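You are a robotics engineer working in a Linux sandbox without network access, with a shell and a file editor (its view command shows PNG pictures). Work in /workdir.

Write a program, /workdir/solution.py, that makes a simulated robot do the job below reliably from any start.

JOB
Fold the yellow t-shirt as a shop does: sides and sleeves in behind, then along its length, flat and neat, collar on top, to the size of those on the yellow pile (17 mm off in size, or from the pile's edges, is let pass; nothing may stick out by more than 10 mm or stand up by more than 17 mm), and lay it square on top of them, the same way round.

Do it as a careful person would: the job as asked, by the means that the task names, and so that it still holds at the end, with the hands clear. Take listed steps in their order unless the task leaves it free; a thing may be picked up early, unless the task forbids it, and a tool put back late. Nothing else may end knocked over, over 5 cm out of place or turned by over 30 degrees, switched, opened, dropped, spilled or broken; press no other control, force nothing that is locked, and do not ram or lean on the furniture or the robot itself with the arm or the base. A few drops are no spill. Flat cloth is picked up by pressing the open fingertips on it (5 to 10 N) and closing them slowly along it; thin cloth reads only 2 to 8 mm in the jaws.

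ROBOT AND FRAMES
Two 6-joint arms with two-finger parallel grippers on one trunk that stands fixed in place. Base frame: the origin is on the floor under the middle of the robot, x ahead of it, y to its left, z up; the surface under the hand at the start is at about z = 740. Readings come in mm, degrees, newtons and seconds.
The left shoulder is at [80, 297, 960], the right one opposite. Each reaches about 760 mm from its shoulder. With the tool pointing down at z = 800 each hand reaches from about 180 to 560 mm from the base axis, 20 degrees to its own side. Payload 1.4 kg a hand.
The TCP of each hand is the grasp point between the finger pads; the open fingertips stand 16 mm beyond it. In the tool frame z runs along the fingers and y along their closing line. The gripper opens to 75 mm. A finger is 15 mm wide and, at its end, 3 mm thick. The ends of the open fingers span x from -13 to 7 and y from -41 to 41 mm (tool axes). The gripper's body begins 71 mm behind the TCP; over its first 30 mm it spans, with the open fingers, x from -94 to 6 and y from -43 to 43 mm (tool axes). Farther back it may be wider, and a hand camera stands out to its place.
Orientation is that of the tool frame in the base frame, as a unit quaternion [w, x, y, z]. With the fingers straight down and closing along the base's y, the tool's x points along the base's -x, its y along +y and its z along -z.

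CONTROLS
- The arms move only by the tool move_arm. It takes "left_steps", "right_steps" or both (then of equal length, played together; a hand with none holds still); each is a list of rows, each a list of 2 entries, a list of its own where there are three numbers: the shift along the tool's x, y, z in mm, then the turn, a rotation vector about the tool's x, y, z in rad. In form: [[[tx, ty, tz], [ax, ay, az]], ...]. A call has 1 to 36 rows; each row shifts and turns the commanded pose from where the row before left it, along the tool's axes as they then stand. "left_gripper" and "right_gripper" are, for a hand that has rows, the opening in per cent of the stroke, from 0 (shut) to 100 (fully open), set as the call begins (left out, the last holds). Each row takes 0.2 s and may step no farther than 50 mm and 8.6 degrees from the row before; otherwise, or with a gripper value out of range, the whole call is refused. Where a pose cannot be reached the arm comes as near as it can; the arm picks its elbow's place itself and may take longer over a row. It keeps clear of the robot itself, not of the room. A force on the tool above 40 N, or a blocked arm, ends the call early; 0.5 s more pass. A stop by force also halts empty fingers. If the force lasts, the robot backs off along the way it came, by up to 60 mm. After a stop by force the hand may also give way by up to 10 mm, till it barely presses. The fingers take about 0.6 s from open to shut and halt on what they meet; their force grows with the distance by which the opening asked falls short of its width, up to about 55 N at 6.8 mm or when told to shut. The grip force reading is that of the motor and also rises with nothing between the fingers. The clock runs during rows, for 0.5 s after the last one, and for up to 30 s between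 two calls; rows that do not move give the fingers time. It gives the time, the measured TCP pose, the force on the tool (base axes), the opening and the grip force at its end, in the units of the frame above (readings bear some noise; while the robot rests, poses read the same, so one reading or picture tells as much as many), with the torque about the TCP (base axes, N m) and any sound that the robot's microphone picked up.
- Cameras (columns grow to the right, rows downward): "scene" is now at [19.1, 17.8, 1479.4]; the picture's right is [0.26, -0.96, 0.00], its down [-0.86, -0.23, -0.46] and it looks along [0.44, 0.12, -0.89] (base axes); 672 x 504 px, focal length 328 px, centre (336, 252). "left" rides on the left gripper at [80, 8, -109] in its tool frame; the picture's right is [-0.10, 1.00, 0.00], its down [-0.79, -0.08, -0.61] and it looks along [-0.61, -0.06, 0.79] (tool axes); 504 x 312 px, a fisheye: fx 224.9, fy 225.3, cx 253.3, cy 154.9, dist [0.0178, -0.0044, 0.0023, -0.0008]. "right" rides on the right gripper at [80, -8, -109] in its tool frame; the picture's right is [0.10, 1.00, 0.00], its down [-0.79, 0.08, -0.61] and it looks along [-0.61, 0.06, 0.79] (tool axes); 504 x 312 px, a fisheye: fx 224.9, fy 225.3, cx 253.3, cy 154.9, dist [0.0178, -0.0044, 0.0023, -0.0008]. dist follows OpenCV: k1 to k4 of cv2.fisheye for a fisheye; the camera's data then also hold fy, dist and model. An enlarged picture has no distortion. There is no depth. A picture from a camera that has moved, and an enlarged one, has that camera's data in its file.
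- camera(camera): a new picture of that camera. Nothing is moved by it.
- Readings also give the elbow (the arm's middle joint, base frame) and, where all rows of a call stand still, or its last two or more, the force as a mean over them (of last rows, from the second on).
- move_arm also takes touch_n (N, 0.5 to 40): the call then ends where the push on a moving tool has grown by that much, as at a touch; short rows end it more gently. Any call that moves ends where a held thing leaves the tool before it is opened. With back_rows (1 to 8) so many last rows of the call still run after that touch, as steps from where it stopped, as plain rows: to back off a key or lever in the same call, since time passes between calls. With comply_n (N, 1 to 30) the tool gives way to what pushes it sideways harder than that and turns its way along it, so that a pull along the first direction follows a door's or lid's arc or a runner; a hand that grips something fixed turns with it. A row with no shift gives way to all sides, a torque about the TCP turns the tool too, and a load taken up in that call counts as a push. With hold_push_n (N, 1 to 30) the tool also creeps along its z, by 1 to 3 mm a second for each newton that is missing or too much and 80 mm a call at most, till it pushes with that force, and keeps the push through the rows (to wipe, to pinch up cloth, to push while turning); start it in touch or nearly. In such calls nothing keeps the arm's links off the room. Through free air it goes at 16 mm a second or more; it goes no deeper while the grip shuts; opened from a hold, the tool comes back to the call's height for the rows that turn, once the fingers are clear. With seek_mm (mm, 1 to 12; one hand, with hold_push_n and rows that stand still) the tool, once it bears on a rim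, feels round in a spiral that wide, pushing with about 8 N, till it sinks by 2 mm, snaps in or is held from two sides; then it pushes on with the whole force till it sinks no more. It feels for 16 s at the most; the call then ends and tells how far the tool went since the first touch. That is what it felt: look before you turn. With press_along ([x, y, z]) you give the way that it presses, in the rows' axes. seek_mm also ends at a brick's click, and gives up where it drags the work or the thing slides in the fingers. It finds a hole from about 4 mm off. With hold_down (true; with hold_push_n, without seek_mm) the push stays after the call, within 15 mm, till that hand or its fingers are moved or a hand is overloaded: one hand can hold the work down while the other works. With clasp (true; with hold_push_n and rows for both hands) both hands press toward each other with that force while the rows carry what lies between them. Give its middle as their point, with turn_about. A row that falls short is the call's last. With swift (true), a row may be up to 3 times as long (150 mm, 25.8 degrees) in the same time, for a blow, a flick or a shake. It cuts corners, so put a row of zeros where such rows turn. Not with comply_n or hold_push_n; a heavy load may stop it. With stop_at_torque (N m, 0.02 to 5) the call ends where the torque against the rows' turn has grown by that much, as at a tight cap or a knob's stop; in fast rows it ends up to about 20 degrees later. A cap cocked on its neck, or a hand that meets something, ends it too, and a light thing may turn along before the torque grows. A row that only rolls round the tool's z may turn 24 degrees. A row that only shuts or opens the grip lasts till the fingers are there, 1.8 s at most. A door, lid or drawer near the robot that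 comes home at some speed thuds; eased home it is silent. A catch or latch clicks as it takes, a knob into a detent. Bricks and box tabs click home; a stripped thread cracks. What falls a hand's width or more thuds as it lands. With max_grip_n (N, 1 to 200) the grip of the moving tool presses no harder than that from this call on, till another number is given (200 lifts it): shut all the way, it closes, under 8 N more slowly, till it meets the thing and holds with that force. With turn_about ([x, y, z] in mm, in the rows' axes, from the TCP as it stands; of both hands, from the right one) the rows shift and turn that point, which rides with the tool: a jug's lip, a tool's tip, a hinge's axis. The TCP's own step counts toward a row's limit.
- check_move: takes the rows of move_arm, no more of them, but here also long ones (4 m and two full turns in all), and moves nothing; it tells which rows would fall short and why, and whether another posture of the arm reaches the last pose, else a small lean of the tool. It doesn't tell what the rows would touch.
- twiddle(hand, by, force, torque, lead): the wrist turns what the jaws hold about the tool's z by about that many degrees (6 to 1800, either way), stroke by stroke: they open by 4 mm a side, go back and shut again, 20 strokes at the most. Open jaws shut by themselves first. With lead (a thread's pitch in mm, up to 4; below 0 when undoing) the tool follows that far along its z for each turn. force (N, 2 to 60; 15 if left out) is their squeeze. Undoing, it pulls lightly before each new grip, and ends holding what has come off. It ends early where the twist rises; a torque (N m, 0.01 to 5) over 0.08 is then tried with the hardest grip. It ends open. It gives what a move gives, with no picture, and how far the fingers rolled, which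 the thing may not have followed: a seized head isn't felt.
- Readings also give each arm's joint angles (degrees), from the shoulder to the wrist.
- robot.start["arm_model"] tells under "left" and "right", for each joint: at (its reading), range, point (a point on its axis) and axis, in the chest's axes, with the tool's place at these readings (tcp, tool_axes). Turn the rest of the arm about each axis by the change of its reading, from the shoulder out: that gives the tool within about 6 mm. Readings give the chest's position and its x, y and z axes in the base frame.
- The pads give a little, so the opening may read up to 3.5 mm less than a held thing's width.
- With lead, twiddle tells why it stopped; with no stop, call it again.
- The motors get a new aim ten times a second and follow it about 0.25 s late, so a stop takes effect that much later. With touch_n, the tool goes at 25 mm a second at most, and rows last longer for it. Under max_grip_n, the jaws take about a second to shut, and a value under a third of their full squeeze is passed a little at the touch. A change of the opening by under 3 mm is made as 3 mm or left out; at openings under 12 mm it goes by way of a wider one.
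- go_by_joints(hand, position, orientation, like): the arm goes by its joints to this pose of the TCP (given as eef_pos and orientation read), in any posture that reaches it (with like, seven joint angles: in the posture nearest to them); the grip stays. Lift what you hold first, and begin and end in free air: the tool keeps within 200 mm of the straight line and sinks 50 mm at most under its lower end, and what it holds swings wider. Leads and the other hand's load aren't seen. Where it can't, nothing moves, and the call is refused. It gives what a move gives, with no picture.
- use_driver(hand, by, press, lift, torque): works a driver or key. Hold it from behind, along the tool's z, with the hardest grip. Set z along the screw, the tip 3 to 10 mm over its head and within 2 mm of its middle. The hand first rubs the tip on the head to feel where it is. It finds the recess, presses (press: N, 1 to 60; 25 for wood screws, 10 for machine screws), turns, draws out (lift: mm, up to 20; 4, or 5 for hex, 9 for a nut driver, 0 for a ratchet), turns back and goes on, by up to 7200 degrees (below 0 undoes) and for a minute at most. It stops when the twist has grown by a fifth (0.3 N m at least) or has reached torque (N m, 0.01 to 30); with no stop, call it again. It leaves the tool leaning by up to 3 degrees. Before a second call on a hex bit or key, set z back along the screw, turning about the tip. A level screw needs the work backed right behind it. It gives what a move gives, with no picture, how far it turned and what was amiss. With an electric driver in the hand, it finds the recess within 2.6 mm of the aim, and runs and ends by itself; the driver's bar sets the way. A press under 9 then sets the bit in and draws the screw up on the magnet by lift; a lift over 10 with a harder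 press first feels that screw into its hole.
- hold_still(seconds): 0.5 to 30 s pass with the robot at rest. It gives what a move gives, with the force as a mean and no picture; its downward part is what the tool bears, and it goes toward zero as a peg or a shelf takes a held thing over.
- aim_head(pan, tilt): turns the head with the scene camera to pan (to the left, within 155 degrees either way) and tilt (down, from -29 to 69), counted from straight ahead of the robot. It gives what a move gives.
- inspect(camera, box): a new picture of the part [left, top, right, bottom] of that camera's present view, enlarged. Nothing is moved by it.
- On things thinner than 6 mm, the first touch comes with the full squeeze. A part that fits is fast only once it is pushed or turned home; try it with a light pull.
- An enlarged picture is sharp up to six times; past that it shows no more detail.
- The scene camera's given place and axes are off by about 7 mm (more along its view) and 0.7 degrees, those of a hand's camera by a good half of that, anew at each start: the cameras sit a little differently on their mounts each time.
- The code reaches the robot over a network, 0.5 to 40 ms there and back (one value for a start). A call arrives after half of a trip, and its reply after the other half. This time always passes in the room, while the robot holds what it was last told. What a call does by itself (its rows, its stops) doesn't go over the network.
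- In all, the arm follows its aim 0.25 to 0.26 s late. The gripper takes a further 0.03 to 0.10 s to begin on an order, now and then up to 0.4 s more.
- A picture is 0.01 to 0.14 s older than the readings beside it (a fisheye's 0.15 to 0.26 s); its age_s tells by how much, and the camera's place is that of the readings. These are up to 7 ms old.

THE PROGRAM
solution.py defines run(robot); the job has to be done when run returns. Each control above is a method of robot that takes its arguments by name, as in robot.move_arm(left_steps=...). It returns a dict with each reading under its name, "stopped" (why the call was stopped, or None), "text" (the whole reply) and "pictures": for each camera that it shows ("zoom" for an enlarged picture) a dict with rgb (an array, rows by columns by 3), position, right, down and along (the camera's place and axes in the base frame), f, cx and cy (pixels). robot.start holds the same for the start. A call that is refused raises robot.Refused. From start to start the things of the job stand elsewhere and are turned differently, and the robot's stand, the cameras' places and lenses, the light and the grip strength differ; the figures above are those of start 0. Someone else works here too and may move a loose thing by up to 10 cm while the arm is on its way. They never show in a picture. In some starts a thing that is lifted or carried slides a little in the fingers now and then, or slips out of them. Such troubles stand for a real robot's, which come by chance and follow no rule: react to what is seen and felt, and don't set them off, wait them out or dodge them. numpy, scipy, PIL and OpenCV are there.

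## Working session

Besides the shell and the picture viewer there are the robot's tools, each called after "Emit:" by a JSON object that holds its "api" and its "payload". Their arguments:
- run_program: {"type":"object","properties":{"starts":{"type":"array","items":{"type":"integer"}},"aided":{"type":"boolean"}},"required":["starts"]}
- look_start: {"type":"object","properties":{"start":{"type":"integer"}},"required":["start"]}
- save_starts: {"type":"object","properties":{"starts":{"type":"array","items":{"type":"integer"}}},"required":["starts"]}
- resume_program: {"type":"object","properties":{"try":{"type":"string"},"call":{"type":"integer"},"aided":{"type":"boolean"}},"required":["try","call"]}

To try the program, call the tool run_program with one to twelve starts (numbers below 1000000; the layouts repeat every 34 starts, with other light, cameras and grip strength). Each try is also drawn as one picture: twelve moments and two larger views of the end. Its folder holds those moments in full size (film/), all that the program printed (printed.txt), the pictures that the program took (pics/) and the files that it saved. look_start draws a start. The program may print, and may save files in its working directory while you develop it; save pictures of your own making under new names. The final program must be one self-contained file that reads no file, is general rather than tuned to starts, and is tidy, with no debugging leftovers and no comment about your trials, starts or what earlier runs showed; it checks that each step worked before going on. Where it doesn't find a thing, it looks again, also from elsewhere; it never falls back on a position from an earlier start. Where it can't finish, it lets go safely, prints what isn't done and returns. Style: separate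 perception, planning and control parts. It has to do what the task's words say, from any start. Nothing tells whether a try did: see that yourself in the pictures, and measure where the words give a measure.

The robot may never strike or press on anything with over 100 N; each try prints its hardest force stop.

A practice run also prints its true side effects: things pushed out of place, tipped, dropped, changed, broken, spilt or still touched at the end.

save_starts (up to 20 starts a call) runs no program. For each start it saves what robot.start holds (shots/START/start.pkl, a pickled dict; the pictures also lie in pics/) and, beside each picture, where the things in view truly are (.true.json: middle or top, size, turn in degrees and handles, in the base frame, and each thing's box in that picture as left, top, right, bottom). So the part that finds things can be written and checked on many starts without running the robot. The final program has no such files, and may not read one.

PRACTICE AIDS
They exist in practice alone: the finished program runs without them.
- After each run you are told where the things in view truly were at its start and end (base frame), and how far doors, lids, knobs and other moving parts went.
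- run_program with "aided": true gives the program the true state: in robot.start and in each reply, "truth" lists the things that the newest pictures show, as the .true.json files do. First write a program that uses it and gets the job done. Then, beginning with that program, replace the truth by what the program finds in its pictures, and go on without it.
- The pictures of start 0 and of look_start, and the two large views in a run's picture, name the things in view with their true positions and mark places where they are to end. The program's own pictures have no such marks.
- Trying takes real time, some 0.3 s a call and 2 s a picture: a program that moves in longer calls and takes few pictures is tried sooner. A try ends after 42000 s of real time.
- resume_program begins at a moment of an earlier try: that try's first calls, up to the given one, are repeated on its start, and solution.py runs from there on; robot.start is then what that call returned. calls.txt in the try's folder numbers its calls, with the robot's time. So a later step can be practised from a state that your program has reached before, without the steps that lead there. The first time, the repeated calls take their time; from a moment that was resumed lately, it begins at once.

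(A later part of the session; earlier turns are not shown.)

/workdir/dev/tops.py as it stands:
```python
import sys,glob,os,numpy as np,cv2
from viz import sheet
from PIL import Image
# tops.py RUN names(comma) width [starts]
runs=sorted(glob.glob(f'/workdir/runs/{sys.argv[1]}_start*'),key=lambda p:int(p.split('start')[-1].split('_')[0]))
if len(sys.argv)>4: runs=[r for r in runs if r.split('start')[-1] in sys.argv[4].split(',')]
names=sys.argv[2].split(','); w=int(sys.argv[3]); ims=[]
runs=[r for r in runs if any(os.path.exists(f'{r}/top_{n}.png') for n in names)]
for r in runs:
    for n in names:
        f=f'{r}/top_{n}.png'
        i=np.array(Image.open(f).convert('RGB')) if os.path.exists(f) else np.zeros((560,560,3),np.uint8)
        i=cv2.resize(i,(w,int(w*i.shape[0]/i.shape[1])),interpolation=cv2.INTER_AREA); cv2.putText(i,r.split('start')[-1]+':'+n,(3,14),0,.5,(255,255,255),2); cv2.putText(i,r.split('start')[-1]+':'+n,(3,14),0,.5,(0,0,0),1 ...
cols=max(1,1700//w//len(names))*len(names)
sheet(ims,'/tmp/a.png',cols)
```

Emit:
{"api": "run_program", "payload": {"starts": [44,88,126,166,202,206,257,272,311,354,390,425], "aided": true}}

```text
start 44: the program ran to its end; ended at 207 s after 140 calls; force stops 0; side effects: none; picture: runs/025_start44/film.png
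truly, at the start (base frame, mm): yellow t-shirt middle [444.0, 75.0, 742.0], its own corners (two of the hem, then the upper outer ends) [[222.0, 253.0, 742.0], [204.0, -79.0, 742.0], [545.0, -183.0, 743.0], [572.0, 321.0, 743.0]], the middle of its top edge [647.0, 64.0, 742.0], 100% lying open; folded yellow t-shirt middle [317.0, -292.0, 771.0], turned -60.0 degrees; folded yellow t-shirt middle [323.0, -287.0, 750.0], turned -63.0 degrees
truly, at the end (base frame, mm): yellow t-shirt middle [320.0, -279.0, 794.0], its own corners (two of the hem, then the upper outer ends) [[370.0, -212.0, 791.0], [393.0, -277.0, 794.0], [344.0, -213.0, 800.0], [361.0, -247.0, 786.0]], the middle of its top edge [426.0, -237.0, 769.0], 29% lying open; folded yellow t-shirt middle [317.0, -292.0, 771.0], turned -60.0 degrees; folded yellow t-shirt middle [323.0, -287.0, 750.0], turned -63.0 degrees

start 88: the program ran to its end; ended at 204 s after 137 calls; force stops 0; side effects: none; picture: runs/025_start88/film.png
truly, at the start (base frame, mm): yellow t-shirt middle [522.0, 41.0, 742.0], its own corners (two of the hem, then the upper outer ends) [[256.0, 145.0, 742.0], [339.0, -178.0, 742.0], [695.0, -176.0, 743.0], [571.0, 313.0, 743.0]], the middle of its top edge [719.0, 91.0, 742.0], 100% lying open; folded yellow t-shirt middle [526.0, -349.0, 771.0], turned -106.0 degrees; folded yellow t-shirt middle [536.0, -349.0, 750.0], turned -109.0 degrees
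truly, at the end (base frame, mm): yellow t-shirt middle [528.0, -328.0, 797.0], its own corners (two of the hem, then the upper outer ends) [[602.0, -333.0, 792.0], [600.0, -374.0, 790.0], [576.0, -278.0, 807.0], [578.0, -300.0, 793.0]], the middle of its top edge [633.0, -355.0, 783.0], 25% lying open

start 126: the program ran to its end; ended at 205 s after 141 calls; force stops 0; side effects: none; picture: runs/025_start126/film.png
truly, at the start (base frame, mm): yellow t-shirt middle [518.0, 116.0, 742.0], its own corners (two of the hem, then the upper outer ends) [[264.0, 246.0, 742.0], [314.0, -84.0, 742.0], [670.0, -116.0, 743.0], [593.0, 383.0, 743.0]], the middle of its top edge [719.0, 147.0, 742.0], 100% lying open
truly, at the end (base frame, mm): yellow t-shirt middle [533.0, -401.0, 795.0], its own corners (two of the hem, then the upper outer ends) [[632.0, -412.0, 792.0], [607.0, -451.0, 788.0], [622.0, -403.0, 798.0], [477.0, -334.0, 799.0]], the middle of its top edge [632.0, -449.0, 783.0], 26% lying open

start 166: the program ran to its end; ended at 206 s after 140 calls; force stops 0; side effects: none; picture: runs/025_start166/film.png
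truly, at the start (base frame, mm): yellow t-shirt middle [510.0, 132.0, 742.0], its own corners (two of the hem, then the upper outer ends) [[265.0, 277.0, 742.0], [294.0, -54.0, 742.0], [646.0, -110.0, 743.0], [602.0, 393.0, 743.0]], the middle of its top edge [712.0, 149.0, 742.0], 100% lying open; folded yellow t-shirt middle [484.0, -344.0, 771.0], turned -110.0 degrees; folded yellow t-shirt middle [493.0, -341.0, 750.0], turned -113.0 degrees
truly, at the end (base frame, mm): yellow t-shirt middle [489.0, -316.0, 795.0], its own corners (two of the hem, then the upper outer ends) [[568.0, -302.0, 794.0], [556.0, -357.0, 789.0], [555.0, -290.0, 808.0], [525.0, -234.0, 760.0]], the middle of its top edge [590.0, -364.0, 783.0], 27% lying open

start 202: the program ran to its end; ended at 206 s after 142 calls; force stops 0; side effects: none; picture: runs/025_start202/film.png
truly, at the start (base frame, mm): yellow t-shirt middle [504.0, 61.0, 742.0], its own corners (two of the hem, then the upper outer ends) [[228.0, 133.0, 742.0], [348.0, -177.0, 742.0], [702.0, -133.0, 743.0], [520.0, 338.0, 743.0]], the middle of its top edge [693.0, 135.0, 742.0], 100% lying open; folded yellow t-shirt middle [452.0, -307.0, 771.0], turned -102.0 degrees; folded yellow t-shirt middle [462.0, -308.0, 750.0], turned -104.0 degrees
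truly, at the end (base frame, mm): yellow t-shirt middle [427.0, -276.0, 793.0], its own corners (two of the hem, then the upper outer ends) [[497.0, -243.0, 789.0], [501.0, -314.0, 792.0], [482.0, -219.0, 796.0], [445.0, -259.0, 796.0]], the middle of its top edge [543.0, -285.0, 785.0], 24% lying open

start 206: the program ran to its end; ended at 209 s after 138 calls; force stops 0; side effects: none; picture: runs/025_start206/film.png
truly, at the start (base frame, mm): yellow t-shirt middle [530.0, 106.0, 742.0], its own corners (two of the hem, then the upper outer ends) [[266.0, 215.0, 742.0], [343.0, -109.0, 742.0], [700.0, -113.0, 743.0], [584.0, 378.0, 743.0]], the middle of its top edge [727.0, 153.0, 742.0], 100% lying open; folded yellow t-shirt middle [404.0, -302.0, 771.0], turned -103.0 degrees; folded yellow t-shirt middle [414.0, -303.0, 750.0], turned -106.0 degrees
truly, at the end (base frame, mm): yellow t-shirt middle [386.0, -287.0, 794.0], its own corners (two of the hem, then the upper outer ends) [[473.0, -275.0, 791.0], [453.0, -321.0, 791.0], [446.0, -255.0, 794.0], [372.0, -177.0, 760.0]], the middle of its top edge [505.0, -292.0, 783.0], 29% lying open

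start 257: the program ran to its end; ended at 201 s after 134 calls; force stops 0; side effects: none; picture: runs/025_start257/film.png
truly, at the start (base frame, mm): yellow t-shirt middle [492.0, -27.0, 742.0], its own corners (two of the hem, then the upper outer ends) [[279.0, 162.0, 742.0], [245.0, -169.0, 742.0], [580.0, -290.0, 743.0], [632.0, 212.0, 743.0]], the middle of its top edge [694.0, -48.0, 742.0], 100% lying open
truly, at the end (base frame, mm): yellow t-shirt middle [389.0, -458.0, 794.0], its own corners (two of the hem, then the upper outer ends) [[492.0, -479.0, 787.0], [443.0, -516.0, 788.0], [461.0, -466.0, 809.0], [428.0, -366.0, 777.0]], the middle of its top edge [478.0, -526.0, 778.0], 27% lying open; folded yellow t-shirt middle [377.0, -452.0, 771.0], turned -119.0 degrees; folded yellow t-shirt middle [389.0, -448.0, 750.0], turned -121.0 degrees

start 272: the program ran to its end; ended at 210 s after 140 calls; force stops 0; side effects: none; picture: runs/025_start272/film.png
truly, at the start (base frame, mm): yellow t-shirt middle [487.0, 161.0, 742.0], its own corners (two of the hem, then the upper outer ends) [[270.0, 345.0, 742.0], [243.0, 13.0, 742.0], [581.0, -100.0, 743.0], [621.0, 403.0, 743.0]], the middle of its top edge [689.0, 145.0, 742.0], 100% lying open; folded yellow t-shirt middle [367.0, -370.0, 771.0], turned -70.0 degrees; folded yellow t-shirt middle [375.0, -361.0, 750.0], turned -72.0 degrees
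truly, at the end (base frame, mm): yellow t-shirt middle [361.0, -361.0, 794.0], its own corners (two of the hem, then the upper outer ends) [[429.0, -304.0, 792.0], [433.0, -368.0, 788.0], [404.0, -315.0, 805.0], [338.0, -257.0, 780.0]], the middle of its top edge [474.0, -330.0, 782.0], 29% lying open; folded yellow t-shirt middle [367.0, -371.0, 771.0], turned -69.0 degrees; folded yellow t-shirt middle [375.0, -361.0, 750.0], turned -72.0 degrees

start 311: the program ran to its end; ended at 201 s after 136 calls; force stops 0; side effects: none; picture: runs/025_start311/film.png
truly, at the start (base frame, mm): yellow t-shirt middle [453.0, -51.0, 742.0], its own corners (two of the hem, then the upper outer ends) [[182.0, 38.0, 742.0], [282.0, -280.0, 742.0], [637.0, -257.0, 742.0], [486.0, 224.0, 743.0]], the middle of its top edge [646.0, 10.0, 742.0], 100% lying open; folded yellow t-shirt middle [370.0, -526.0, 771.0], turned -108.0 degrees; folded yellow t-shirt middle [379.0, -524.0, 750.0], turned -110.0 degrees
truly, at the end (base frame, mm): yellow t-shirt middle [386.0, -507.0, 793.0], its own corners (two of the hem, then the upper outer ends) [[478.0, -465.0, 791.0], [446.0, -553.0, 790.0], [446.0, -466.0, 807.0], [431.0, -465.0, 792.0]], the middle of its top edge [490.0, -547.0, 771.0], 28% lying open; folded yellow t-shirt middle [370.0, -526.0, 771.0], turned -108.0 degrees; folded yellow t-shirt middle [379.0, -524.0, 750.0], turned -110.0 degrees

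start 354: the program ran to its end; ended at 201 s after 133 calls; force stops 0; side effects: paw tee is still touched; picture: runs/025_start354/film.png
truly, at the start (base frame, mm): yellow t-shirt middle [483.0, 10.0, 742.0], its own corners (two of the hem, then the upper outer ends) [[292.0, 222.0, 742.0], [221.0, -104.0, 742.0], [541.0, -261.0, 743.0], [649.0, 232.0, 743.0]], the middle of its top edge [681.0, -34.0, 742.0], 100% lying open; folded yellow t-shirt middle [275.0, -351.0, 771.0], turned -87.0 degrees; folded yellow t-shirt middle [285.0, -346.0, 750.0], turned -90.0 degrees
truly, at the end (base frame, mm): yellow t-shirt middle [269.0, -336.0, 796.0], its own corners (two of the hem, then the upper outer ends) [[408.0, -338.0, 774.0], [397.0, -379.0, 797.0], [317.0, -254.0, 793.0], [195.0, -272.0, 815.0]], the middle of its top edge [274.0, -406.0, 810.0], 28% lying open; folded yellow t-shirt middle [275.0, -351.0, 771.0], turned -87.0 degrees; folded yellow t-shirt middle [285.0, -346.0, 750.0], turned -90.0 degrees

start 390: the program ran to its end; ended at 213 s after 139 calls; force stops 0; side effects: none; picture: runs/025_start390/film.png
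truly, at the start (base frame, mm): yellow t-shirt middle [495.0, -30.0, 742.0], its own corners (two of the hem, then the upper outer ends) [[218.0, 41.0, 742.0], [340.0, -269.0, 742.0], [694.0, -223.0, 743.0], [509.0, 247.0, 743.0]], the middle of its top edge [684.0, 44.0, 742.0], 100% lying open; folded yellow t-shirt middle [478.0, -476.0, 771.0], turned -76.0 degrees; folded yellow t-shirt middle [488.0, -463.0, 750.0], turned -78.0 degrees
truly, at the end (base frame, mm): yellow t-shirt middle [487.0, -475.0, 795.0], its own corners (two of the hem, then the upper outer ends) [[564.0, -430.0, 791.0], [559.0, -504.0, 791.0], [521.0, -421.0, 799.0], [512.0, -466.0, 786.0]], the middle of its top edge [602.0, -480.0, 777.0], 28% lying open; folded yellow t-shirt middle [479.0, -476.0, 771.0], turned -76.0 degrees

start 425: the program ran to its end; ended at 201 s after 138 calls; force stops 0; side effects: none; picture: runs/025_start425/film.png
truly, at the start (base frame, mm): yellow t-shirt middle [470.0, -78.0, 742.0], its own corners (two of the hem, then the upper outer ends) [[292.0, 145.0, 742.0], [202.0, -176.0, 742.0], [513.0, -352.0, 743.0], [648.0, 135.0, 743.0]], the middle of its top edge [665.0, -132.0, 742.0], 100% lying open; folded yellow t-shirt middle [371.0, -486.0, 771.0], turned -62.0 degrees; folded yellow t-shirt middle [377.0, -481.0, 750.0], turned -65.0 degrees
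truly, at the end (base frame, mm): yellow t-shirt middle [392.0, -489.0, 797.0], its own corners (two of the hem, then the upper outer ends) [[481.0, -449.0, 785.0], [465.0, -496.0, 792.0], [458.0, -499.0, 795.0], [321.0, -420.0, 796.0]], the middle of its top edge [498.0, -493.0, 771.0], 26% lying open; folded yellow t-shirt middle [368.0, -495.0, 771.0], turned -66.0 degrees; folded yellow t-shirt middle [377.0, -482.0, 750.0], turned -65.0 degrees
```

```bash
cd /workdir/dev; python3 tops.py 025 6 420; cp /tmp/a.png /tmp/b.png; python3 tops.py 025 5 300; cp /tmp/a.png /tmp/c.png;  python3 tops.py 025 2,3 280
```

```text
(no output)
```

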